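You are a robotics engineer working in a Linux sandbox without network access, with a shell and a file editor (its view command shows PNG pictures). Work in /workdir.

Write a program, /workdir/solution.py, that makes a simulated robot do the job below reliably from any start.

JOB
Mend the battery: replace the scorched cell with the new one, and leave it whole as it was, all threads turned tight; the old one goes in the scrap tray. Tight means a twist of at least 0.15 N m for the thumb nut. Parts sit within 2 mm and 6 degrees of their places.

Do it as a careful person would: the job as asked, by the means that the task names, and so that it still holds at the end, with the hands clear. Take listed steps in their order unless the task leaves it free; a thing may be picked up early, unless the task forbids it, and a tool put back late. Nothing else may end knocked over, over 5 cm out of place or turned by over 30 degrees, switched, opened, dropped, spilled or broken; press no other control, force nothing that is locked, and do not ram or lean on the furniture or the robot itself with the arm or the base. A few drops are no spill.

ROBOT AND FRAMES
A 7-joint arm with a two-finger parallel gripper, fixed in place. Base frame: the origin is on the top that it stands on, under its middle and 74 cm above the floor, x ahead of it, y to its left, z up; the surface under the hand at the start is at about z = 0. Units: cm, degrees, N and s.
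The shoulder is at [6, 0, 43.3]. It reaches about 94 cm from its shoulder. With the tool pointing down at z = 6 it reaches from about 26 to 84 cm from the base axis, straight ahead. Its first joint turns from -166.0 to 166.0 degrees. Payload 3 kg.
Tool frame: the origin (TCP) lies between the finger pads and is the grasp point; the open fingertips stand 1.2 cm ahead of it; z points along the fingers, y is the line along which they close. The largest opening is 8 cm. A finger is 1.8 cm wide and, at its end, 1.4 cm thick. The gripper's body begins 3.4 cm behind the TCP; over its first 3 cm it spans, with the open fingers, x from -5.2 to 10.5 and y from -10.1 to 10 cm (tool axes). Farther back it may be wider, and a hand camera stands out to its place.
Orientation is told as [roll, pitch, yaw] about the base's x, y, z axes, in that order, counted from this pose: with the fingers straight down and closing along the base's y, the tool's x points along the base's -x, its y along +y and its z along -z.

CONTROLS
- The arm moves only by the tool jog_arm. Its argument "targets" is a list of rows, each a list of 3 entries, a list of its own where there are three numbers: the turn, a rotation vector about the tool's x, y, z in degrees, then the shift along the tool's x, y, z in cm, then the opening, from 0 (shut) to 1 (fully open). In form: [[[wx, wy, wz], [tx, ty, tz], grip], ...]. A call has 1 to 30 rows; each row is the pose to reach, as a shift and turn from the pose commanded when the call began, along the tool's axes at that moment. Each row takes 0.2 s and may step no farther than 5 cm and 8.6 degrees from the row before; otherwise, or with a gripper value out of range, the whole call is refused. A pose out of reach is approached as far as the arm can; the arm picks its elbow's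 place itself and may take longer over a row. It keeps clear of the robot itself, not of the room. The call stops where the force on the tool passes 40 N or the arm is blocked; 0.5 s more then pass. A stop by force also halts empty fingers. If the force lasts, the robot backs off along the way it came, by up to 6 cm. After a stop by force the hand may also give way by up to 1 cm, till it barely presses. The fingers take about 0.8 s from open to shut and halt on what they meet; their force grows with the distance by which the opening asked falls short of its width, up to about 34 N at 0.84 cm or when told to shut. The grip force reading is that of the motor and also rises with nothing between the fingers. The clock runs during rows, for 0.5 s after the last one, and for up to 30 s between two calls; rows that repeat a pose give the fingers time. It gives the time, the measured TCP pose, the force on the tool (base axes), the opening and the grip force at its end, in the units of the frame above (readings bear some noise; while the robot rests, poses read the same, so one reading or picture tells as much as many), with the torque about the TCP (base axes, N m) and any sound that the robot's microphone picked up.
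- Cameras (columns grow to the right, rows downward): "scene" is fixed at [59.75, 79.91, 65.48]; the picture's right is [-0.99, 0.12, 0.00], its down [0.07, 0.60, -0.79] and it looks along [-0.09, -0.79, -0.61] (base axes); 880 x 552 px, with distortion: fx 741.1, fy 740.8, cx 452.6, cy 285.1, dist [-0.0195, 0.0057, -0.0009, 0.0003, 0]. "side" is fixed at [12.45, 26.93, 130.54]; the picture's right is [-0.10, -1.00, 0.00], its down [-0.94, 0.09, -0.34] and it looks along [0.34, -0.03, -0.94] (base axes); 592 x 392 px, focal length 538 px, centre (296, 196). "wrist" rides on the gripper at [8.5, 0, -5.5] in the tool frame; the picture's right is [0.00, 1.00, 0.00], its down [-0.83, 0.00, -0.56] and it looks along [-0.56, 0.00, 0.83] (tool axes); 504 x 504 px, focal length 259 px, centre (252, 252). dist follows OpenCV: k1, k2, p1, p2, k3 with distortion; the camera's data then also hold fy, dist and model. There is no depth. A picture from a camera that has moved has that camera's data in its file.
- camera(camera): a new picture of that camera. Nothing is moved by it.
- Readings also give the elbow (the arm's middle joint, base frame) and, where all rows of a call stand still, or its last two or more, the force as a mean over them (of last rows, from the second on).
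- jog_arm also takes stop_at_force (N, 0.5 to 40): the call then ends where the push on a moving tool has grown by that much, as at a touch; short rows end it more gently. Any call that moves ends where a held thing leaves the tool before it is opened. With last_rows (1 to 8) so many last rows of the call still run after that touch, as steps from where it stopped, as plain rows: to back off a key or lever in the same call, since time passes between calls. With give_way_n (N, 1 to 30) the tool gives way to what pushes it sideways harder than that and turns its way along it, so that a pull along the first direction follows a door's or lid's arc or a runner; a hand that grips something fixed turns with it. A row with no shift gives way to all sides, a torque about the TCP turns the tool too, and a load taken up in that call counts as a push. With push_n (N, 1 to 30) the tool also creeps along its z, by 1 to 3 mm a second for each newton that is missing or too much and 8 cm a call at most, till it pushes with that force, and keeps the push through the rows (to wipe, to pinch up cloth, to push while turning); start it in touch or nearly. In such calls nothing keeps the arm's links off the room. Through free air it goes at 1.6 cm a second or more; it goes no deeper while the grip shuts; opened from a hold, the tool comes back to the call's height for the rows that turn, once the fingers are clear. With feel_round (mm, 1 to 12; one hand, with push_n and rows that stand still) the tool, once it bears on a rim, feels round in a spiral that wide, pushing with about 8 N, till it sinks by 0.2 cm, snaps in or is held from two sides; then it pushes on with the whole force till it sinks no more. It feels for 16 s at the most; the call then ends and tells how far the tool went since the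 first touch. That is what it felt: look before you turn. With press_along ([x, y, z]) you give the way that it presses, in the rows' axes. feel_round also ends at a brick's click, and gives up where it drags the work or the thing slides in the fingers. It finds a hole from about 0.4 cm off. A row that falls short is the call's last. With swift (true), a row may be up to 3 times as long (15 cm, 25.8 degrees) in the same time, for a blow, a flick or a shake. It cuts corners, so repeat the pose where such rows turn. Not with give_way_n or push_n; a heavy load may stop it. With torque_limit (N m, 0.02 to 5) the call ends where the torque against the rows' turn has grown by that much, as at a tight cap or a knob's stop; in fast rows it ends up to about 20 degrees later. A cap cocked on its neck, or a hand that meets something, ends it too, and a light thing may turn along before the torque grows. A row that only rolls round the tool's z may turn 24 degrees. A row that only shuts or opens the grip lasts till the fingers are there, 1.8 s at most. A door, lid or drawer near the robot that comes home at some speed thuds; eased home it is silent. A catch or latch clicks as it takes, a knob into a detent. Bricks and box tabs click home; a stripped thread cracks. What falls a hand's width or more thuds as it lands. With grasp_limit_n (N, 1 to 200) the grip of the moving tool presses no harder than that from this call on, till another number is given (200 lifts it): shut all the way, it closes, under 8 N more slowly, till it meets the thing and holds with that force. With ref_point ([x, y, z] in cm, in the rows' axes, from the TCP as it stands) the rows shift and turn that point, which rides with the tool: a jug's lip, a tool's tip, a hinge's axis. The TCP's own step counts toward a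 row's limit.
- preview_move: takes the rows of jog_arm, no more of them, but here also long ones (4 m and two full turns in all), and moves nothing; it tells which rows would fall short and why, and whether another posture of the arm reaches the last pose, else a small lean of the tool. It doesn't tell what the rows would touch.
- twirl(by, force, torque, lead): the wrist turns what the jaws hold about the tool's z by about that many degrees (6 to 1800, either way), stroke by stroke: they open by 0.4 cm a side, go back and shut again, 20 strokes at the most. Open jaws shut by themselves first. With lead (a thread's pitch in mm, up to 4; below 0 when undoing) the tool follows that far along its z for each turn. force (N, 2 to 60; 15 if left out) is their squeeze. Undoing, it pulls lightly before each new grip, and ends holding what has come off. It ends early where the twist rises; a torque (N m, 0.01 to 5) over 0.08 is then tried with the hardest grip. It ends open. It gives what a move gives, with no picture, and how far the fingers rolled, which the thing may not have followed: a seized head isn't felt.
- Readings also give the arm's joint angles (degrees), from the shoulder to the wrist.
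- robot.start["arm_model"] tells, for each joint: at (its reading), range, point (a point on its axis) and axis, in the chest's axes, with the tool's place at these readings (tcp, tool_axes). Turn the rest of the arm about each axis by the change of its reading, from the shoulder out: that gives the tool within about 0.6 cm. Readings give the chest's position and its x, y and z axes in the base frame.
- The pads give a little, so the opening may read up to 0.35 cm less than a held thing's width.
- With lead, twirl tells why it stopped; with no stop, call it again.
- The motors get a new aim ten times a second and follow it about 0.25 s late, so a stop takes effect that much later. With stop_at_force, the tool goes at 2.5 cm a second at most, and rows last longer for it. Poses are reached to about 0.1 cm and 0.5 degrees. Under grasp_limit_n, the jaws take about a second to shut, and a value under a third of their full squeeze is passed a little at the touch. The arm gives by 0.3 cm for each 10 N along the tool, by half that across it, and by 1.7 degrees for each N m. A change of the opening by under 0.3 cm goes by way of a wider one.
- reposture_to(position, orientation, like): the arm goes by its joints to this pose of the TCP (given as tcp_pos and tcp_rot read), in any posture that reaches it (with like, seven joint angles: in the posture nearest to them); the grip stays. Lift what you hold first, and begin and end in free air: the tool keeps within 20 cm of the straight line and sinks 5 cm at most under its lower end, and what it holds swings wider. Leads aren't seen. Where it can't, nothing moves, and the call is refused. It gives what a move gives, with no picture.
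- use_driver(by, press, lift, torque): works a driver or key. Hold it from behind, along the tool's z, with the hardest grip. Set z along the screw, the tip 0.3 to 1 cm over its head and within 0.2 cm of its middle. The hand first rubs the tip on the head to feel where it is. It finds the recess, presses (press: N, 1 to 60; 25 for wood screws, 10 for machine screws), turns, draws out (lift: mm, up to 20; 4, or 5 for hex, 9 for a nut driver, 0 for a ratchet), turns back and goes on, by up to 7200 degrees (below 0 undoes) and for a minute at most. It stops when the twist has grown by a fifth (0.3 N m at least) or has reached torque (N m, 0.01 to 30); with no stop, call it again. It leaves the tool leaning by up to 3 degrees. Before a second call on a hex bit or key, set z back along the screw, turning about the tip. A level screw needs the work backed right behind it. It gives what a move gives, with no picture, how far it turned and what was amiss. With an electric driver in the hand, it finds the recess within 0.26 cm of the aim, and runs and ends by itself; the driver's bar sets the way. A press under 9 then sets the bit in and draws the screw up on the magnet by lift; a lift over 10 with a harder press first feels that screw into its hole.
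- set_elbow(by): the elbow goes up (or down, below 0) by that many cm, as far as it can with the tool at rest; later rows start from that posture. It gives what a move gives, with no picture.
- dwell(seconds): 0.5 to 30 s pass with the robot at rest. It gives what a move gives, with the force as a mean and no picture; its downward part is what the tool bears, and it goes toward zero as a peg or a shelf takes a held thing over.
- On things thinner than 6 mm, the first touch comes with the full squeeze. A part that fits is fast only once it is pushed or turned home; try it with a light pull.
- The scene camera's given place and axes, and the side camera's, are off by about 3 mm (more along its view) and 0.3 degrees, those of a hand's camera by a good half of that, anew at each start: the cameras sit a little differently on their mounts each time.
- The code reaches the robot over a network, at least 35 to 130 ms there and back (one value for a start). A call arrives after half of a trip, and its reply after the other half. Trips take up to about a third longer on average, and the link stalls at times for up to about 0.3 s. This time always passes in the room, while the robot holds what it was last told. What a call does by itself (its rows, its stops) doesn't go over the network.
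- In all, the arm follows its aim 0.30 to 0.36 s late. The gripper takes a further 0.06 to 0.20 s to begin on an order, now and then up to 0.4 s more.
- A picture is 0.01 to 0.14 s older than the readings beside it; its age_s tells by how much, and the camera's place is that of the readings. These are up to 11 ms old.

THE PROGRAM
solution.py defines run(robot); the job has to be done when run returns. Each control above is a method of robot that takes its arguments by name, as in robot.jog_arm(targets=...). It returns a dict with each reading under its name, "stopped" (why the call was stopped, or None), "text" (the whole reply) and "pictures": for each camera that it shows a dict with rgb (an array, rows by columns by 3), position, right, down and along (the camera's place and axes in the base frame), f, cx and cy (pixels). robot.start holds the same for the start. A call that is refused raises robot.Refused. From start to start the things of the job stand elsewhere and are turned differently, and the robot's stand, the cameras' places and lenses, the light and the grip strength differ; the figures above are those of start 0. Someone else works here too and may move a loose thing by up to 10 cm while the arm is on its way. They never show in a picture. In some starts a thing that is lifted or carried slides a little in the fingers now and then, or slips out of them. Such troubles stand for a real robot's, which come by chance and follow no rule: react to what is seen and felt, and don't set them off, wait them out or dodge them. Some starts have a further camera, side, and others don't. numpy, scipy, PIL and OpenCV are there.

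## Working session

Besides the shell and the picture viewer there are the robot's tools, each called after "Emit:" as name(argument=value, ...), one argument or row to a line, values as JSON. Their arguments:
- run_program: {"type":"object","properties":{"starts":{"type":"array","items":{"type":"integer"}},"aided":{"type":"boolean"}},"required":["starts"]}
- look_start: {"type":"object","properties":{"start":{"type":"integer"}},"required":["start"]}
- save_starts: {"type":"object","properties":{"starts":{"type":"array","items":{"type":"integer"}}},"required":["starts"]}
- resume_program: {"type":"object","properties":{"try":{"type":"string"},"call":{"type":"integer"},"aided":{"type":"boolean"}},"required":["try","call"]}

Start 0 reads:
time: 0.0
tcp_pos: [48.9, -23.67, 28.16]
tcp_rot: [0.0, 0.0, 0.0]
contact_force: [0.0, -0.5, -0.3]
wrist_torque: [0.01, 0.01, 0.0]
opening: 8.01
gripper_force: 0.0
joint angles: [-26.8, 3.7, -2.1, 138.8, 0.2, 37.5, -29.1]
elbow: [15.09, -5.05, 74.46]
chest position: [-0.0, -0.02, 43.3]
chest axes: [[1.0, 0.0002, 0.0], [-0.0002, 1.0, 0.0], [0.0, 0.0, 1.0]]
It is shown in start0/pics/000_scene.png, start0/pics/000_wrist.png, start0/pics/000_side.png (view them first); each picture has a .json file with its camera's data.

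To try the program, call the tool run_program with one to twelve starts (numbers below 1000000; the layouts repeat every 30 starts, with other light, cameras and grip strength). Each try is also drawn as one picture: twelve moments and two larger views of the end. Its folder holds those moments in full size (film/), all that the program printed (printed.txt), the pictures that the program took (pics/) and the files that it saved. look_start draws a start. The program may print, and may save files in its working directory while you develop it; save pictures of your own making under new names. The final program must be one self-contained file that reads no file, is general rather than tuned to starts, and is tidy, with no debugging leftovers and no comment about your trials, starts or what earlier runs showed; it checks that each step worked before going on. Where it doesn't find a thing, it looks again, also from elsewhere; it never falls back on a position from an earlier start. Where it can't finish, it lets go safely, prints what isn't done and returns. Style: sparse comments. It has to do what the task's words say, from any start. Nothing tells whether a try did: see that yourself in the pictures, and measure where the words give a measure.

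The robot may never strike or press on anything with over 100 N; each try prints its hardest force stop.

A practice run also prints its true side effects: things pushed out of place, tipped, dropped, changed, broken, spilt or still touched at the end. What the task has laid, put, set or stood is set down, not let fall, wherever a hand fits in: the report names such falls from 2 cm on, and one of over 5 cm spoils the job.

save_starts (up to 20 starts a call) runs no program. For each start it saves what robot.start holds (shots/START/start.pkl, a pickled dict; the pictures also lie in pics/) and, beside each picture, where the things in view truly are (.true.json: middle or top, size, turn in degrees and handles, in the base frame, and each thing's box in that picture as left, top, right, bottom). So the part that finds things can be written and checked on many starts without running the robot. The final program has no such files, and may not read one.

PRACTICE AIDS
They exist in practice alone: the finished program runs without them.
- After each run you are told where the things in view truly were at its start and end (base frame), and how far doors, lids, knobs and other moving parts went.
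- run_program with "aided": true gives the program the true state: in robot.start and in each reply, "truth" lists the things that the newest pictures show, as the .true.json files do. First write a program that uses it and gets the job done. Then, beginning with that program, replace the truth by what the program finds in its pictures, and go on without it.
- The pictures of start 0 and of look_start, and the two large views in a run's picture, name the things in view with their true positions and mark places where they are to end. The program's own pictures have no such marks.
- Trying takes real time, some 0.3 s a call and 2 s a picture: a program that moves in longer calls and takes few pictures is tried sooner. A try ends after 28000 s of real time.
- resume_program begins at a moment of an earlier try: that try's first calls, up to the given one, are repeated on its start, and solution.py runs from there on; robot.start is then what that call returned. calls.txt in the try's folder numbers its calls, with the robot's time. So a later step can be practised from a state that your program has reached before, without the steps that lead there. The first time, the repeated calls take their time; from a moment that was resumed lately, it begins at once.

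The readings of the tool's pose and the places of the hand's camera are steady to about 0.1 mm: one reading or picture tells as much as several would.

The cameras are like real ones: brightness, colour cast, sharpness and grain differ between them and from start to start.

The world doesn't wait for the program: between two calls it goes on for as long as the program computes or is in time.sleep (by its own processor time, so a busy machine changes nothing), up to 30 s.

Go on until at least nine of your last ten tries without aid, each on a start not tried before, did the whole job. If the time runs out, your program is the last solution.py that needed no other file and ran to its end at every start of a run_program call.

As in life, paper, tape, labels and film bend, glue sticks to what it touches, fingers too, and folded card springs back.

```bash
cd /workdir; ls -laR . | head -50; for f in start0/pics/*.json; do echo $f; cat $f; echo; done; nproc; python3 -V
```

```text
.:
total 16
drwxr-xr-x  4 agent agent 4096 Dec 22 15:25 .
drwxr-xr-x 22 root  root  4096 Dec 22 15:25 ..
drwxr-xr-x  2 agent agent 4096 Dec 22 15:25 pics
drwxr-xr-x  3 agent agent 4096 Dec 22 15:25 start0

./pics:
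total 8
drwxr-xr-x 2 agent agent 4096 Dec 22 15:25 .
drwxr-xr-x 4 agent agent 4096 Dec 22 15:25 ..

./start0:
total 12
drwxr-xr-x 3 agent agent 4096 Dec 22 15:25 .
drwxr-xr-x 4 agent agent 4096 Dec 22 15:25 ..
drwxr-xr-x 2 agent agent 4096 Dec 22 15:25 pics

./start0/pics:
total 1188
drwxr-xr-x 2 agent agent   4096 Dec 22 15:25 .
drwxr-xr-x 3 agent agent   4096 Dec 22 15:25 ..
-rw-r--r-- 1 agent agent    274 Jan  1  1970 000_scene.json
-rw-r--r-- 1 agent agent 575518 Jan  1  1970 000_scene.png
-rw-r--r-- 1 agent agent    194 Jan  1  1970 000_side.json
-rw-r--r-- 1 agent agent 317977 Jan  1  1970 000_side.png
-rw-r--r-- 1 agent agent    190 Jan  1  1970 000_wrist.json
-rw-r--r-- 1 agent agent 297464 Jan  1  1970 000_wrist.png
start0/pics/000_scene.json
{"position": [59.75, 79.91, 65.48], "right": [-0.9933, 0.1153, 0.0], "down": [0.0701, 0.6041, -0.7939], "along": [-0.0915, -0.7886, -0.6081], "f": 741.1, "cx": 452.6, "cy": 285.1, "fy": 740.8, "dist": [-0.0195, 0.0057, -0.0009, 0.0003, 0], "model": "radial", "age_s": 0.075}
start0/pics/000_side.json
{"position": [12.45, 26.93, 130.54], "right": [-0.0968, -0.9953, 0.0], "down": [-0.9358, 0.091, -0.3406], "along": [0.339, -0.033, -0.9402], "f": 538.5, "cx": 296.0, "cy": 196.0, "age_s": 0.068}
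start0/pics/000_wrist.json
{"position": [40.4, -23.7, 33.73], "right": [-0.0014, 1.0, 0.0003], "down": [0.8277, 0.0009, 0.5612], "along": [0.5612, 0.001, -0.8277], "f": 258.6, "cx": 252.0, "cy": 252.0, "age_s": 0.035}
2
Python 3.13.15
```

View /workdir/start0/pics/000_scene.png

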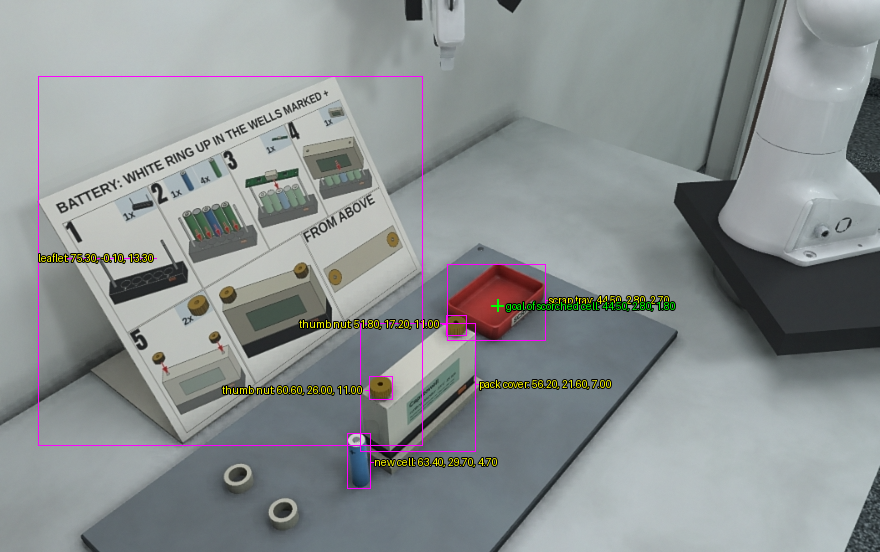

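View /workdir/start0/pics/000_wrist.png

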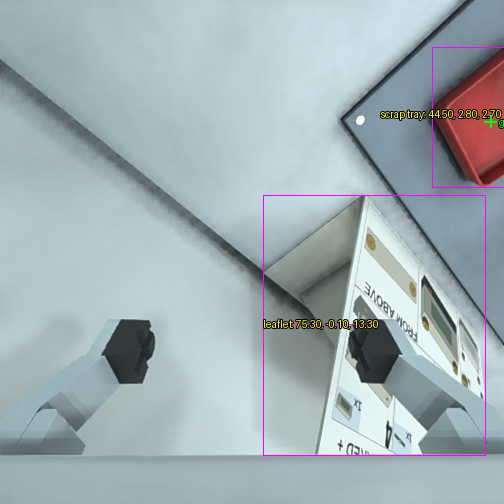

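View /workdir/start0/pics/000_side.png

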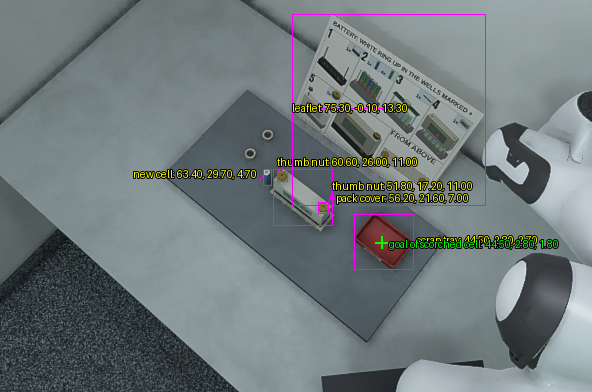

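Emit:
save_starts(
  starts=[0,1,2,3,4,5,6,7,8,9,10,11,12,13,14,15,16,17,18,19],
)

```text
shots/0: start.pkl, pics/000_scene.true.json, pics/000_wrist.true.json, pics/000_side.true.json
shots/1: start.pkl, pics/000_scene.true.json, pics/000_wrist.true.json, pics/000_side.true.json
shots/2: start.pkl, pics/000_scene.true.json, pics/000_wrist.true.json, pics/000_side.true.json
shots/3: start.pkl, pics/000_scene.true.json, pics/000_wrist.true.json, pics/000_side.true.json
shots/4: start.pkl, pics/000_scene.true.json, pics/000_wrist.true.json, pics/000_side.true.json
shots/5: start.pkl, pics/000_scene.true.json, pics/000_wrist.true.json, pics/000_side.true.json
shots/6: start.pkl, pics/000_scene.true.json, pics/000_wrist.true.json, pics/000_side.true.json
shots/7: start.pkl, pics/000_scene.true.json, pics/000_wrist.true.json, pics/000_side.true.json
shots/8: start.pkl, pics/000_scene.true.json, pics/000_wrist.true.json, pics/000_side.true.json
shots/9: start.pkl, pics/000_scene.true.json, pics/000_wrist.true.json, pics/000_side.true.json
shots/10: start.pkl, pics/000_scene.true.json, pics/000_wrist.true.json, pics/000_side.true.json
shots/11: start.pkl, pics/000_scene.true.json, pics/000_wrist.true.json, pics/000_side.true.json
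shots/12: start.pkl, pics/000_scene.true.json, pics/000_wrist.true.json, pics/000_side.true.json
shots/13: start.pkl, pics/000_scene.true.json, pics/000_wrist.true.json, pics/000_side.true.json
shots/14: start.pkl, pics/000_scene.true.json, pics/000_wrist.true.json, pics/000_side.true.json
shots/15: start.pkl, pics/000_scene.true.json, pics/000_wrist.true.json, pics/000_side.true.json
shots/16: start.pkl, pics/000_scene.true.json, pics/000_wrist.true.json, pics/000_side.true.json
shots/17: start.pkl, pics/000_scene.true.json, pics/000_wrist.true.json, pics/000_side.true.json
shots/18: start.pkl, pics/000_scene.true.json, pics/000_wrist.true.json, pics/000_side.true.json
shots/19: start.pkl, pics/000_scene.true.json, pics/000_wrist.true.json, pics/000_side.true.json
```

Emit:
save_starts(
  starts=[20,21,22,23,24,25,26,27,28,29],
)

```text
shots/20: start.pkl, pics/000_scene.true.json, pics/000_wrist.true.json, pics/000_side.true.json
shots/21: start.pkl, pics/000_scene.true.json, pics/000_wrist.true.json, pics/000_side.true.json
shots/22: start.pkl, pics/000_scene.true.json, pics/000_wrist.true.json, pics/000_side.true.json
shots/23: start.pkl, pics/000_scene.true.json, pics/000_wrist.true.json, pics/000_side.true.json
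shots/24: start.pkl, pics/000_scene.true.json, pics/000_wrist.true.json, pics/000_side.true.json
shots/25: start.pkl, pics/000_scene.true.json, pics/000_wrist.true.json, pics/000_side.true.json
shots/26: start.pkl, pics/000_scene.true.json, pics/000_wrist.true.json, pics/000_side.true.json
shots/27: start.pkl, pics/000_scene.true.json, pics/000_wrist.true.json, pics/000_side.true.json
shots/28: start.pkl, pics/000_scene.true.json, pics/000_wrist.true.json, pics/000_side.true.json
shots/29: start.pkl, pics/000_scene.true.json, pics/000_wrist.true.json, pics/000_side.true.json
```

```bash
cd /workdir; ls -R shots/0; cat shots/0/pics/000_scene.true.json; echo; cat shots/1/pics/000_scene.true.json; echo; python3 -c "
import pickle
d=pickle.load(open('shots/0/start.pkl','rb'))
for k,v in d.items():
    if k=='pictures':
        for c,p in v.items(): print(c,{a:(b.shape if a=='rgb' else b) for a,b in p.items()})
    else: print(k,repr(v))
"; pip list 2>/dev/null
```

```text
shots/0:
pics
start.pkl

shots/0/pics:
000_scene.json
000_scene.png
000_scene.true.json
000_side.json
000_side.png
000_side.true.json
000_wrist.json
000_wrist.png
000_wrist.true.json
{"time_s": 0.0, "things": [{"name": "new cell", "centre": [63.4, 29.7, 4.7], "size": [1.8, 1.8, 6.5], "yaw": -144.0, "tilt": 0, "foot_top_z": [1.4, 7.9], "box": [347, 433, 370, 488]}, {"name": "pack cover", "centre": [56.2, 21.6, 7.0], "size": [14.8, 3.8, 6.5], "yaw": -135.0, "tilt": 0, "foot_top_z": [3.8, 10.3], "box": [360, 323, 475, 451]}, {"name": "thumb nut", "centre": [60.6, 26.0, 11.0], "size": [2.3, 2.3, 1.4], "yaw": -135.0, "tilt": 0, "foot_top_z": [10.3, 11.7], "box": [369, 376, 392, 399]}, {"name": "thumb nut", "centre": [51.8, 17.2, 11.0], "size": [2.3, 2.3, 1.4], "yaw": -135.0, "tilt": 0, "foot_top_z": [10.3, 11.7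], "box": [446, 315, 466, 335]}, {"name": "pack scrap", "top": [44.5, 2.8, 1.8], "size": [11.4, 7.9], "yaw": -135.0}, {"name": "scrap tray", "centre": [44.5, 2.8, 2.7], "size": [12.0, 8.5, 2.6], "yaw": -135.0, "tilt": 0, "foot_top_z": [1.4, 4.0], "box": [447, 264, 545, 340]}, {"name": "leaflet", "centre": [75.3, -0.1, 13.3], "size": [42.0, 19.3, 26.5], "yaw": -135.0, "tilt": 0, "foot_top_z": [0.0, 26.5], "box": [38, 76, 422, 445]}]}
{"time_s": 0.0, "things": [{"name": "new cell", "centre": [53.0, 30.5, 4.7], "size": [1.8, 1.8, 6.5], "yaw": -14.0, "tilt": 0, "foot_top_z": [1.4, 7.9], "box": [373, 441, 394, 493]}, {"name": "pack cover", "centre": [49.1, 14.5, 7.0], "size": [14.8, 3.8, 6.5], "yaw": -135.0, "tilt": 0, "foot_top_z": [3.8, 10.3], "box": [361, 295, 472, 407]}, {"name": "thumb nut", "centre": [53.5, 18.9, 11.0], "size": [2.3, 2.3, 1.4], "yaw": -135.0, "tilt": 0, "foot_top_z": [10.3, 11.7], "box": [369, 337, 390, 357]}, {"name": "thumb nut", "centre": [44.8, 10.1, 11.0], "size": [2.3, 2.3, 1.4], "yaw": -135.0, "tilt": 0, "foot_top_z": [10.3, 11.7], "box": [445, 288, 464, 306]}, {"name": "pack scrap", "top": [37.5, -4.2, 1.8], "size": [11.4, 7.9], "yaw": -135.0}, {"name": "scrap tray", "centre": [37.5, -4.2, 2.7], "size": [12.0, 8.5, 2.6], "yaw": -135.0, "tilt": 0, "foot_top_z": [1.4, 4.0], "box": [454, 245, 547, 314]}, {"name": "leaflet", "centre": [68.5, -6.1, 13.3], "size": [42.0, 19.3, 26.5], "yaw": -135.0, "tilt": 0, "foot_top_z": [0.0, 26.5], "box": [81, 67, 435, 398]}, {"name": "cell holder", "centre": [49.1, 14.5, 6.3], "size": [14.8, 3.8, 9.8], "yaw": -135.0, "tilt": 0, "foot_top_z": [1.4, 11.2], "box": [365, 344, 471, 414]}, {"name": "grey work board", "centre": [49.1, 14.5, 1.4], "size": [66.0, 33.0, 2.8], "yaw": -135.0, "tilt": 0, "foot_top_z": [0.0, 2.8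], "box": [111, 226, 670, 572]}]}
stopped None
text 'time: 0.0\ntcp_pos: [48.9, -23.67, 28.16]\ntcp_rot: [0.0, 0.0, 0.0]\ncontact_force: [0.0, -0.5, -0.3]\nwrist_torque: [0.01, 0.01, 0.0]\nopening: 8.01\ngripper_force: 0.0\njoint angles: [-26.8, 3.7, -2.1, 138.8, 0.2, 37.5, -29.1]\nelbow: [15.09, -5.05, 74.46]\nchest position: [-0.0, -0.02, 43.3]\nchest axes: [[1.0, 0.0002, 0.0], [-0.0002, 1.0, 0.0], [0.0, 0.0, 1.0]]'
time 0.0
tcp_pos [48.9, -23.67, 28.16]
tcp_rot [0.0, 0.0, 0.0]
contact_force [0.0, -0.5, -0.3]
wrist_torque [0.01, 0.01, 0.0]
opening 8.01
gripper_force 0.0
joint angles [-26.8, 3.7, -2.1, 138.8, 0.2, 37.5, -29.1]
elbow [15.09, -5.05, 74.46]
chest position [-0.0, -0.02, 43.3]
chest axes [[1.0, 0.0002, 0.0], [-0.0002, 1.0, 0.0], [0.0, 0.0, 1.0]]
scene {'position': array([59.75, 79.91, 65.48]), 'right': array([-0.9933,  0.1153,  0.    ]), 'down': array([ 0.0701,  0.6041, -0.7939]), 'along': array([-0.0915, -0.7886, -0.6081]), 'f': 741.1, 'cx': 452.6, 'cy': 285.1, 'fy': 740.8, 'dist': array([-0.0195,  0.0057, -0.0009,  0.0003,  0.    ]), 'model': 'radial', 'age_s': 0.075, 'rgb': (552, 880, 3)}
wrist {'position': array([ 40.4 , -23.7 ,  33.73]), 'right': array([-1.4e-03,  1.0e+00,  3.0e-04]), 'down': array([0.8277, 0.0009, 0.5612]), 'along': array([ 0.5612,  0.001 , -0.8277]), 'f': 258.6, 'cx': 252.0, 'cy': 252.0, 'age_s': 0.035, 'rgb': (504, 504, 3)}
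side {'position': array([ 12.45,  26.93, 130.54]), 'right': array([-0.0968, -0.9953,  0.    ]), 'down': array([-0.9358,  0.091 , -0.3406]), 'along': array([ 0.339 , -0.033 , -0.9402]), 'f': 538.5, 'cx': 296.0, 'cy': 196.0, 'age_s': 0.068, 'rgb': (392, 592, 3)}
arm_model {'at': [-26.83, 3.7, -2.06, 138.8, 0.22, 37.5, -29.08], 'range': [[-164.0, 164.0], [-99.0, 99.0], [-164.0, 164.0], [6.0, 174.0], [-164.0, 164.0], [-33.0, 179.0], [-209.0, 119.0]], 'point': [[6.0, 0.0, 0.0], [6.0, 0.0, 0.0], [7.82, -0.92, 31.54], [15.03, -4.9, 31.01], [41.2, -19.41, 5.56], [41.2, -19.41, 5.56], [48.89, -23.68, -5.14]], 'axis': [[0.0, 0.0, 1.0], [0.4513, 0.8924, 0.0], [0.0576, -0.0291, 0.9979], [0.4831, 0.8756, -0.0023], [0.5321, -0.2957, -0.7933], [0.4857, 0.8741, 0.0], [0.0, 0.0, -1.0]], 'slides': [False, False, False, False, False, False, False], 'tcp': [48.89, -23.68, -15.14], 'tool_axes': [[-1.0, -0.0003, 0.0], [-0.0003, 1.0, 0.0], [0.0, 0.0, -1.0]]}
```

```bash
cd /workdir; mkdir -p view; python3 -c "
import pickle,numpy as np
from PIL import Image
for b in range(5):
    ims=[]
    for s in range(b*6,b*6+6):
        d=pickle.load(open(f'shots/{s}/start.pkl','rb'))
        p=d['pictures']
        print(s,list(p),p['scene']['rgb'].shape,p['wrist']['rgb'].shape,p['wrist']['f'],p['wrist'].get('dist'),p['scene']['position'],p['scene']['f'],d['tcp_pos'],d['tcp_rot'])
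        ims.append(np.array(Image.fromarray(p['scene']['rgb']).resize((880,552))))
    Image.fromarray(np.vstack([np.hstack(ims[i:i+2]) for i in (0,2,4)])).save(f'view/sc{b}.png')
"
```

```text
0 ['scene', 'wrist', 'side'] (552, 880, 3) (504, 504, 3) 258.6 None [59.75 79.91 65.48] 741.1 [48.9, -23.67, 28.16] [0.0, 0.0, 0.0]
1 ['scene', 'wrist', 'side'] (552, 880, 3) (504, 504, 3) 258.6 None [47.27 80.19 68.44] 741.1 [40.3, -16.71, 30.85] [0.0, 0.0, 0.0]
2 ['scene', 'wrist', 'side'] (552, 880, 3) (504, 504, 3) 258.6 None [60.32 84.39 61.17] 741.1 [45.07, -17.97, 32.28] [0.0, 0.0, 0.0]
3 ['scene', 'wrist', 'side'] (552, 880, 3) (504, 504, 3) 258.6 None [63.98 76.01 78.44] 741.1 [43.38, 35.39, 34.63] [0.0, 0.0, 0.0]
4 ['scene', 'wrist', 'side'] (552, 880, 3) (504, 504, 3) 258.6 None [70.91 82.52 67.01] 741.1 [51.83, 21.12, 34.25] [0.0, 0.0, 0.0]
5 ['scene', 'wrist', 'side'] (552, 880, 3) (504, 504, 3) 258.6 None [58.37 70.12 84.95] 660.8 [48.11, 28.6, 28.71] [0.0, 0.0, 0.0]
6 ['scene', 'wrist', 'side'] (552, 880, 3) (504, 504, 3) 258.6 None [61.21 88.52 69.36] 741.1 [53.37, 7.85, 36.83] [0.0, 0.0, 0.0]
7 ['scene', 'wrist', 'side'] (552, 880, 3) (504, 504, 3) 258.6 None [72.42 89.16 70.56] 741.1 [27.4, 46.76, 37.07] [0.0, 0.0, 0.0]
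8 ['scene', 'wrist', 'side'] (552, 880, 3) (504, 504, 3) 258.6 None [64.76 70.69 75.62] 741.1 [46.19, -14.83, 28.77] [0.0, 0.0, 0.0]
9 ['scene', 'wrist', 'side'] (552, 880, 3) (504, 504, 3) 258.6 None [64.11 82.17 78.91] 741.1 [47.02, 11.9, 27.61] [0.0, 0.0, 0.0]
10 ['scene', 'wrist', 'side'] (552, 880, 3) (504, 504, 3) 258.6 None [57.6  77.37 75.89] 741.1 [48.5, -0.44, 29.31] [0.0, 0.0, 0.0]
11 ['scene', 'wrist', 'side'] (552, 880, 3) (504, 504, 3) 258.6 None [ 64.14 113.87  95.42] 741.1 [29.58, 45.55, 27.66] [0.0, 0.0, 0.0]
12 ['scene', 'wrist', 'side'] (552, 880, 3) (504, 504, 3) 258.6 None [72.29 89.29 69.07] 741.1 [49.09, 26.9, 29.23] [0.0, 0.0, 0.0]
13 ['scene', 'wrist', 'side'] (552, 880, 3) (504, 504, 3) 258.6 None [51.86 83.64 75.1 ] 741.1 [24.41, 43.91, 33.25] [0.0, 0.0, 0.0]
14 ['scene', 'wrist', 'side'] (552, 880, 3) (504, 504, 3) 258.6 None [ 45.09 108.    58.89] 741.1 [14.63, 48.38, 36.81] [0.0, 0.0, 0.0]
15 ['scene', 'wrist', 'side'] (552, 880, 3) (504, 504, 3) 258.6 None [58.31 76.87 66.13] 741.1 [43.26, -4.32, 36.5] [0.0, 0.0, 0.0]
16 ['scene', 'wrist', 'side'] (552, 880, 3) (504, 504, 3) 258.6 None [ 56.19 108.79 105.87] 741.1 [20.72, 39.16, 32.25] [0.0, 0.0, 0.0]
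17 ['scene', 'wrist', 'side'] (552, 880, 3) (504, 504, 3) 258.6 None [60.41 76.81 69.51] 741.1 [34.7, 39.26, 28.36] [0.0, 0.0, 0.0]
18 ['scene', 'wrist', 'side'] (552, 880, 3) (504, 504, 3) 258.6 None [53.21 94.75 71.57] 741.1 [44.87, 5.62, 32.82] [0.0, 0.0, 0.0]
19 ['scene', 'wrist', 'side'] (552, 880, 3) (504, 504, 3) 258.6 None [55.83 85.52 65.77] 741.1 [45.84, 28.98, 31.85] [0.0, 0.0, 0.0]
20 ['scene', 'wrist', 'side'] (552, 880, 3) (504, 504, 3) 258.6 None [56.16 95.05 72.01] 741.1 [22.16, 38.35, 30.43] [0.0, 0.0, 0.0]
21 ['scene', 'wrist', 'side'] (552, 880, 3) (504, 504, 3) 258.6 None [74.92 74.75 69.37] 741.1 [48.7, -11.12, 27.87] [0.0, 0.0, 0.0]
22 ['scene', 'wrist', 'side'] (552, 880, 3) (504, 504, 3) 258.6 None [66.22 93.82 73.57] 741.1 [52.89, 9.66, 32.02] [0.0, 0.0, 0.0]
23 ['scene', 'wrist', 'side'] (552, 880, 3) (504, 504, 3) 258.6 None [61.73 60.55 83.09] 741.1 [33.56, 28.79, 27.74] [0.0, 0.0, 0.0]
24 ['scene', 'wrist', 'side'] (552, 880, 3) (504, 504, 3) 258.6 None [ 61.51  84.92 114.3 ] 741.1 [47.67, -9.02, 33.82] [0.0, 0.0, 0.0]
25 ['scene', 'wrist', 'side'] (552, 880, 3) (504, 504, 3) 258.6 None [57.7  66.34 76.75] 741.1 [49.92, -9.88, 33.61] [0.0, 0.0, 0.0]
26 ['scene', 'wrist', 'side'] (552, 880, 3) (504, 504, 3) 258.6 None [64.8  91.69 59.8 ] 741.1 [51.57, 7.33, 27.94] [0.0, 0.0, 0.0]
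27 ['scene', 'wrist', 'side'] (552, 880, 3) (504, 504, 3) 258.6 None [54.79 89.   74.6 ] 741.1 [16.4, 42.55, 30.93] [0.0, 0.0, 0.0]
28 ['scene', 'wrist', 'side'] (552, 880, 3) (504, 504, 3) 258.6 None [63.13 58.69 82.73] 741.1 [43.46, -21.55, 34.27] [0.0, 0.0, 0.0]
29 ['scene', 'wrist', 'side'] (552, 880, 3) (504, 504, 3) 258.6 None [59.18 84.38 63.66] 741.1 [46.81, 12.75, 34.04] [0.0, 0.0, 0.0]
```

View /workdir/view/sc0.png

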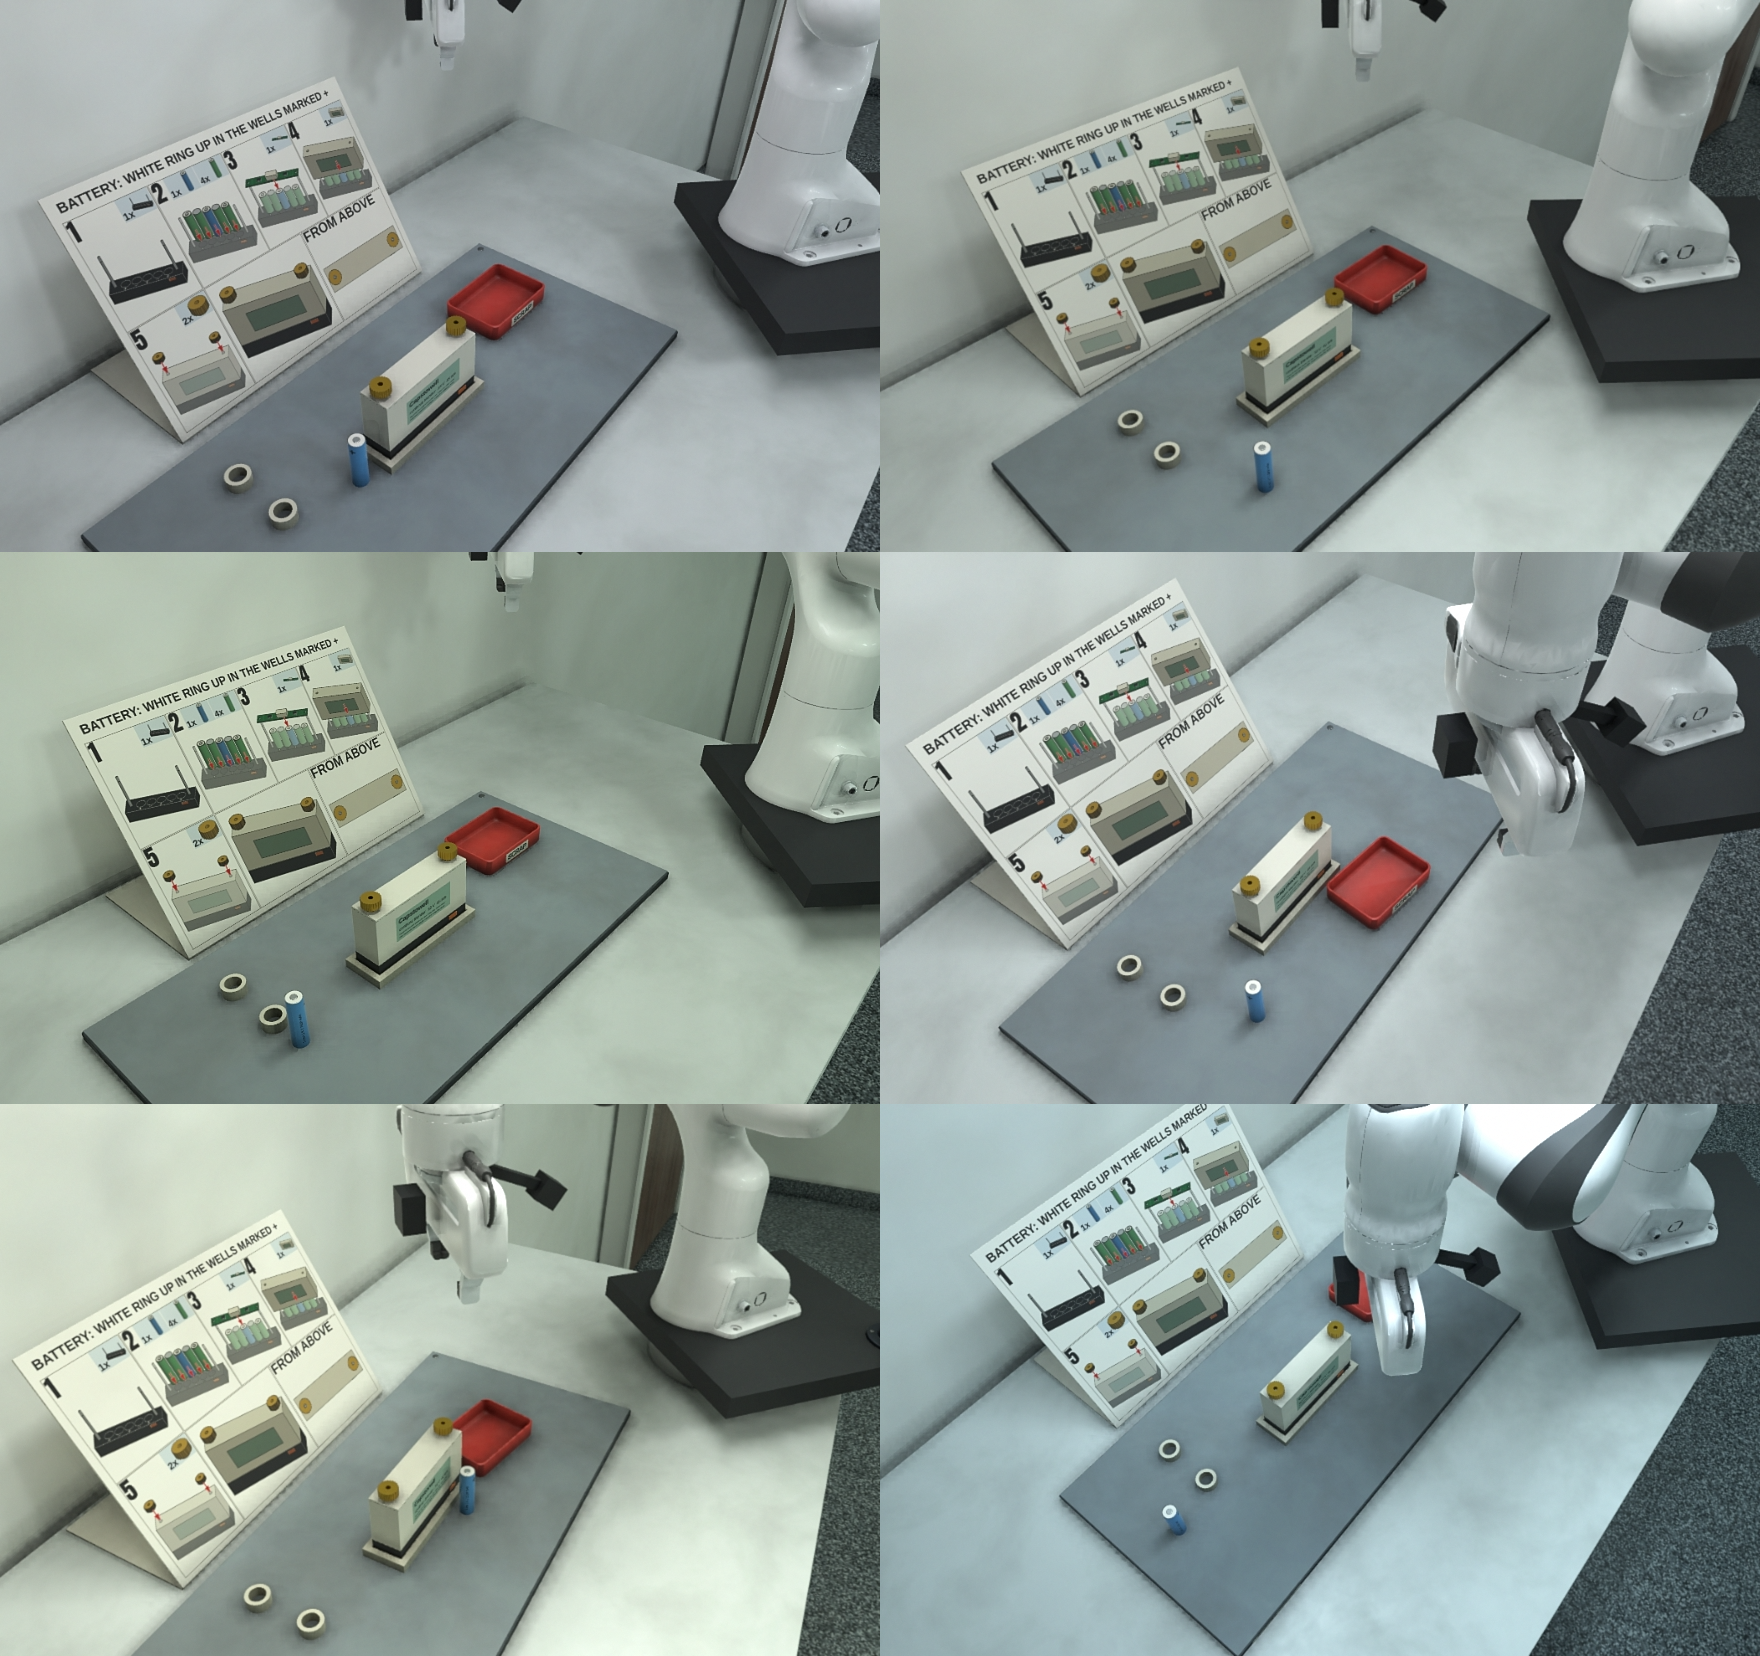

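View /workdir/view/sc1.png

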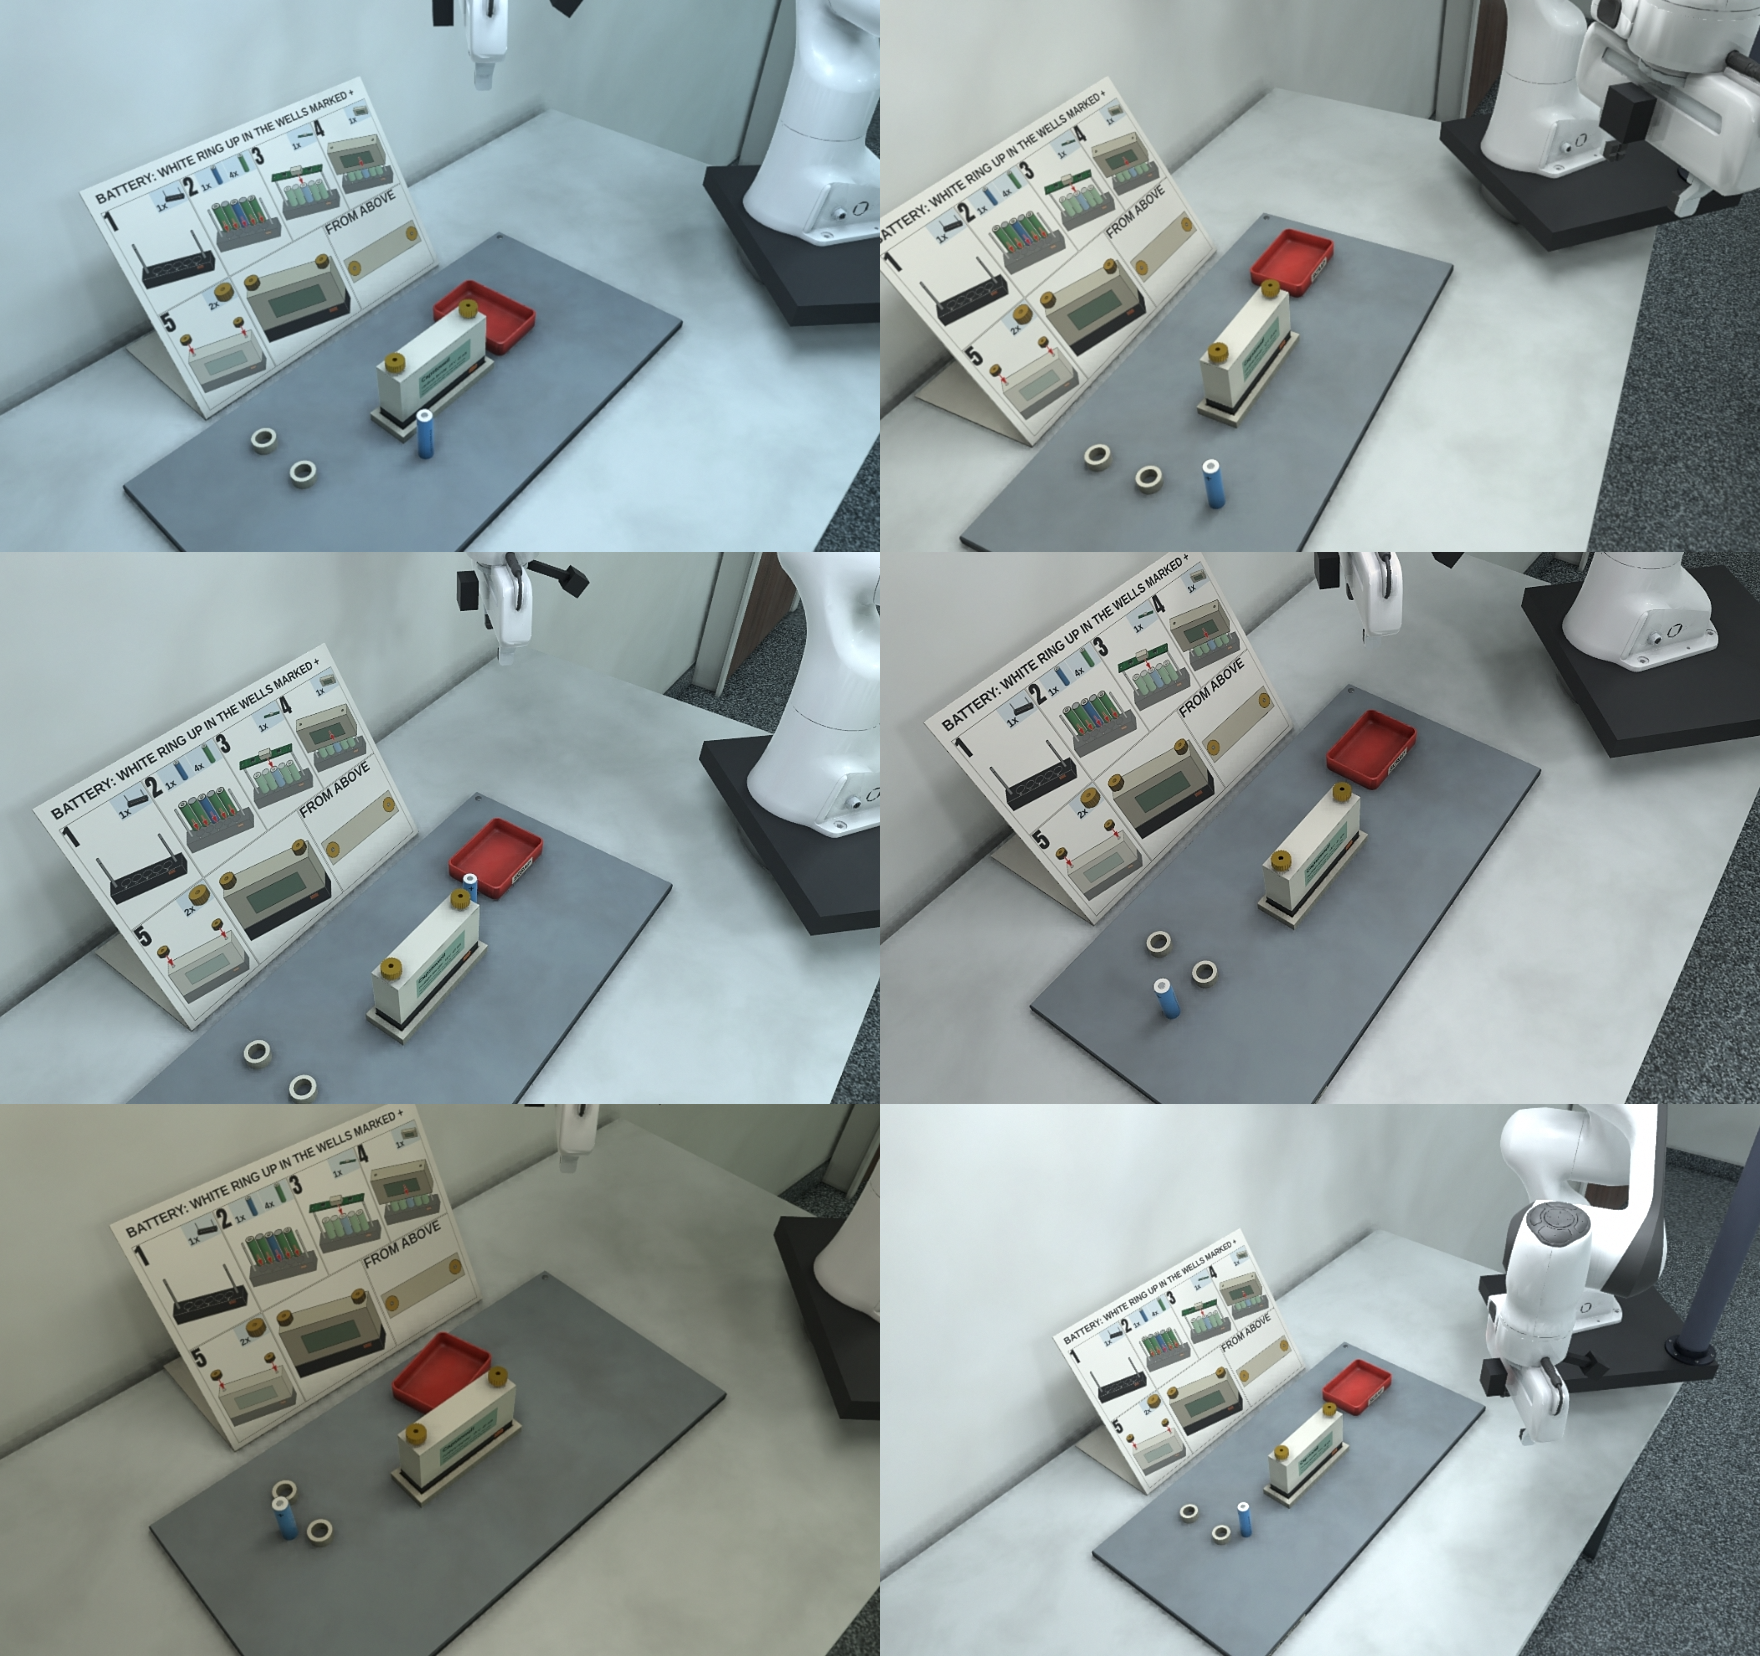

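```bash
cd /workdir; python3 -c "
import json,glob,numpy as np
for s in range(30):
    T={}
    for f in glob.glob(f'shots/{s}/pics/*.true.json'):
        for t in json.load(open(f))['things']:
            if 'centre' in t: T[(t['name'],tuple(t['centre']))]=t
    cov=[t for k,t in T.items() if k[0]=='pack cover'][0]
    c=np.array(cov['centre']);a=np.radians(cov['yaw']);R=np.array([[np.cos(a),np.sin(a)],[-np.sin(a),np.cos(a)]])
    print(s,cov['centre'],cov['size'],cov['yaw'],cov['foot_top_z'],end=' | ')
    for k,t in sorted(T.items()):
        if k[0] in('pack cover','cell holder','grey work board'):continue
        print(k[0][:7],np.round(R@(np.array(t['centre'])-c)[:2],1).tolist(),t['size'] if k[0]=='new cell' else '',round(t['yaw']-cov['yaw']) if k[0] in ('leaflet','scrap tray') else '',end='; ')
    print()
print(set(k[0] for k in T))
"; python3 -c "
from PIL import Image
im=Image.open('/workdir/shots/0/pics/000_scene.png').crop((30,70,430,450)).resize((1400,1330),Image.LANCZOS);im.save('/workdir/view/a.png')"
```

```text
0 [56.2, 21.6, 7.0] [14.8, 3.8, 6.5] -135.0 [3.8, 10.3] | leaflet [1.8, 28.8]  0; new cel [-10.8, -0.6] [1.8, 1.8, 6.5] ; scrap t [21.6, 5.0]  0; thumb n [6.2, -0.0]  ; thumb n [-6.2, 0.0]  ; 
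1 [49.1, 14.5, 7.0] [14.8, 3.8, 6.5] -135.0 [3.8, 10.3] | leaflet [0.8, 28.3]  0; new cel [-14.1, -8.6] [1.8, 1.8, 6.5] ; scrap t [21.4, 5.0]  0; thumb n [6.2, 0.1]  ; thumb n [-6.2, 0.0]  ; 
2 [59.8, 18.0, 7.0] [14.8, 3.8, 6.5] -135.0 [3.8, 10.3] | leaflet [1.8, 28.4]  1; new cel [-18.7, -2.0] [1.8, 1.8, 6.5] ; scrap t [21.5, 4.9]  0; thumb n [6.2, 0.0]  ; thumb n [-6.2, -0.1]  ; 
3 [59.8, 18.0, 7.0] [14.8, 3.8, 6.5] -135.0 [3.8, 10.3] | new cel [-15.0, -7.2] [1.8, 1.8, 6.5] ; scrap t [8.5, -8.6]  -7; thumb n [6.2, 0.0]  ; thumb n [-6.2, -0.1]  ; 
4 [56.2, 21.6, 7.0] [14.8, 3.8, 6.5] -135.0 [3.8, 10.3] | leaflet [0.0, 28.0]  0; new cel [3.8, -4.5] [1.8, 1.8, 6.5] ; scrap t [15.8, -0.8]  169; thumb n [6.2, -0.0]  ; thumb n [-6.2, 0.0]  ; 
5 [56.2, 21.6, 7.0] [14.8, 3.8, 6.5] -135.0 [3.8, 10.3] | leaflet [0.0, 28.0]  0; new cel [-26.0, 0.3] [1.8, 1.8, 6.5] ; scrap t [21.6, 5.0]  0; thumb n [6.2, -0.0]  ; thumb n [-6.2, 0.0]  ; 
6 [59.8, 25.1, 7.0] [14.8, 3.8, 6.5] -135.0 [3.8, 10.3] | leaflet [0.1, 27.9]  0; new cel [-7.5, -5.7] [1.8, 1.8, 6.5] ; scrap t [13.9, 3.6]  273; thumb n [6.2, 0.0]  ; thumb n [-6.2, -0.1]  ; 
7 [59.8, 25.1, 7.0] [14.8, 3.8, 6.5] -135.0 [3.8, 10.3] | new cel [-17.8, -5.9] [1.8, 1.8, 6.5] ; thumb n [6.2, 0.0]  ; thumb n [-6.2, -0.1]  ; 
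8 [59.8, 18.0, 7.0] [14.8, 3.8, 6.5] -135.0 [3.8, 10.3] | leaflet [0.0, 27.9]  0; new cel [12.1, 2.8] [1.8, 1.8, 6.5] ; scrap t [21.5, 4.9]  0; thumb n [6.2, 0.0]  ; thumb n [-6.2, -0.1]  ; 
9 [56.2, 28.6, 7.0] [14.8, 3.8, 6.5] -135.0 [3.8, 10.3] | leaflet [-0.1, 27.9]  0; new cel [-24.5, 2.4] [1.8, 1.8, 6.5] ; scrap t [21.5, 4.9]  0; thumb n [6.2, -0.1]  ; thumb n [-6.2, 0.0]  ; 
10 [59.7, 25.1, 7.0] [14.8, 3.8, 6.5] -135.0 [3.8, 10.3] | leaflet [1.3, 28.7]  -1; new cel [-21.4, 4.7] [1.8, 1.8, 6.5] ; scrap t [6.2, 9.9]  195; thumb n [6.2, 0.1]  ; thumb n [-6.2, -0.0]  ; 
11 [56.2, 28.6, 7.0] [14.8, 3.8, 6.5] -135.0 [3.8, 10.3] | new cel [-16.0, -0.4] [1.8, 1.8, 6.5] ; thumb n [6.2, -0.1]  ; thumb n [-6.2, 0.0]  ; 
12 [56.2, 28.6, 7.0] [14.8, 3.8, 6.5] -135.0 [3.8, 10.3] | leaflet [-0.1, 27.9]  0; new cel [-16.3, -2.5] [1.8, 1.8, 6.5] ; scrap t [4.5, 10.1]  190; thumb n [6.2, -0.1]  ; thumb n [-6.2, 0.0]  ; 
13 [49.1, 21.6, 7.0] [14.8, 3.8, 6.5] -135.0 [3.8, 10.3] | new cel [6.9, 9.5] [1.8, 1.8, 6.5] ; thumb n [6.2, 0.1]  ; thumb n [-6.2, 0.0]  ; 
14 [52.7, 32.2, 7.0] [14.8, 3.8, 6.5] -135.0 [3.8, 10.3] | new cel [-7.4, -7.3] [1.8, 1.8, 6.5] ; thumb n [6.2, -0.0]  ; thumb n [-6.2, 0.0]  ; 
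15 [45.6, 18.0, 7.0] [14.8, 3.8, 6.5] -135.0 [3.8, 10.3] | leaflet [-0.1, 27.9]  0; new cel [-8.8, 6.5] [1.8, 1.8, 6.5] ; scrap t [21.5, 4.9]  0; thumb n [6.2, -0.1]  ; thumb n [-6.2, 0.0]  ; 
16 [59.7, 25.1, 7.0] [14.8, 3.8, 6.5] -135.0 [3.8, 10.3] | new cel [-22.0, -4.9] [1.8, 1.8, 6.5] ; thumb n [6.2, 0.1]  ; thumb n [-6.2, -0.0]  ; 
17 [52.7, 11.0, 7.0] [14.8, 3.8, 6.5] -135.0 [3.8, 10.3] | new cel [-22.6, -0.3] [1.8, 1.8, 6.5] ; thumb n [6.2, -0.0]  ; thumb n [-6.2, -0.0]  ; 
18 [52.7, 32.2, 7.0] [14.8, 3.8, 6.5] -135.0 [3.8, 10.3] | leaflet [0.9, 28.5]  0; new cel [-18.1, -7.8] [1.8, 1.8, 6.5] ; scrap t [21.6, 5.0]  0; thumb n [6.2, -0.0]  ; thumb n [-6.2, 0.0]  ; 
19 [52.7, 18.0, 7.0] [14.8, 3.8, 6.5] -135.0 [3.8, 10.3] | new cel [4.9, -8.0] [1.8, 1.8, 6.5] ; scrap t [21.5, 4.9]  0; thumb n [6.2, -0.1]  ; thumb n [-6.2, 0.0]  ; 
20 [66.8, 25.1, 7.0] [14.8, 3.8, 6.5] -135.0 [3.8, 10.3] | new cel [11.4, 6.7] [1.8, 1.8, 6.5] ; thumb n [6.2, 0.0]  ; thumb n [-6.2, 0.0]  ; 
21 [59.8, 18.0, 7.0] [14.8, 3.8, 6.5] -135.0 [3.8, 10.3] | leaflet [0.4, 28.7]  0; new cel [-21.8, 7.5] [1.8, 1.8, 6.5] ; scrap t [21.5, 4.9]  0; thumb n [6.2, 0.0]  ; thumb n [-6.2, -0.1]  ; 
22 [59.8, 32.2, 7.0] [14.8, 3.8, 6.5] -135.0 [3.8, 10.3] | leaflet [0.1, 27.9]  0; new cel [9.3, -9.5] [1.8, 1.8, 6.5] ; scrap t [-3.3, 10.0]  9; thumb n [6.2, 0.0]  ; thumb n [-6.2, -0.1]  ; 
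23 [49.1, 21.6, 7.0] [14.8, 3.8, 6.5] -135.0 [3.8, 10.3] | new cel [-6.7, 4.9] [1.8, 1.8, 6.5] ; scrap t [21.5, 5.1]  0; thumb n [6.2, 0.1]  ; thumb n [-6.2, 0.0]  ; 
24 [49.1, 21.6, 7.0] [14.8, 3.8, 6.5] -135.0 [3.8, 10.3] | leaflet [-4.7, 29.0]  0; new cel [-13.9, -1.2] [1.8, 1.8, 6.5] ; scrap t [21.5, 5.1]  0; thumb n [6.2, 0.1]  ; thumb n [-6.2, 0.0]  ; 
25 [56.2, 14.5, 7.0] [14.8, 3.8, 6.5] -135.0 [3.8, 10.3] | leaflet [0.2, 28.8]  0; new cel [-3.6, 10.7] [1.8, 1.8, 6.5] ; scrap t [21.5, 4.9]  0; thumb n [6.2, -0.0]  ; thumb n [-6.2, 0.0]  ; 
26 [66.8, 25.1, 7.0] [14.8, 3.8, 6.5] -135.0 [3.8, 10.3] | leaflet [0.0, 28.0]  0; new cel [-13.6, -1.0] [1.8, 1.8, 6.5] ; scrap t [21.4, 5.0]  0; thumb n [6.2, 0.0]  ; thumb n [-6.2, 0.0]  ; 
27 [52.7, 25.1, 7.0] [14.8, 3.8, 6.5] -135.0 [3.8, 10.3] | new cel [-15.7, 4.2] [1.8, 1.8, 6.5] ; thumb n [6.2, -0.0]  ; thumb n [-6.2, 0.0]  ; 
28 [56.2, 14.5, 7.0] [14.8, 3.8, 6.5] -135.0 [3.8, 10.3] | leaflet [0.0, 28.0]  0; new cel [-4.9, 4.8] [1.8, 1.8, 6.5] ; scrap t [21.5, 4.9]  0; thumb n [6.2, -0.0]  ; thumb n [-6.2, 0.0]  ; 
29 [59.7, 18.0, 7.0] [14.8, 3.8, 6.5] -135.0 [3.8, 10.3] | leaflet [-0.1, 27.9]  0; new cel [-17.6, 6.7] [1.8, 1.8, 6.5] ; scrap t [2.5, 10.2]  174; thumb n [6.1, -0.0]  ; thumb n [-6.2, -0.0]  ; 
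{'thumb nut', 'pack cover', 'grey work board', 'scrap tray', 'new cell', 'cell holder', 'leaflet'}
```

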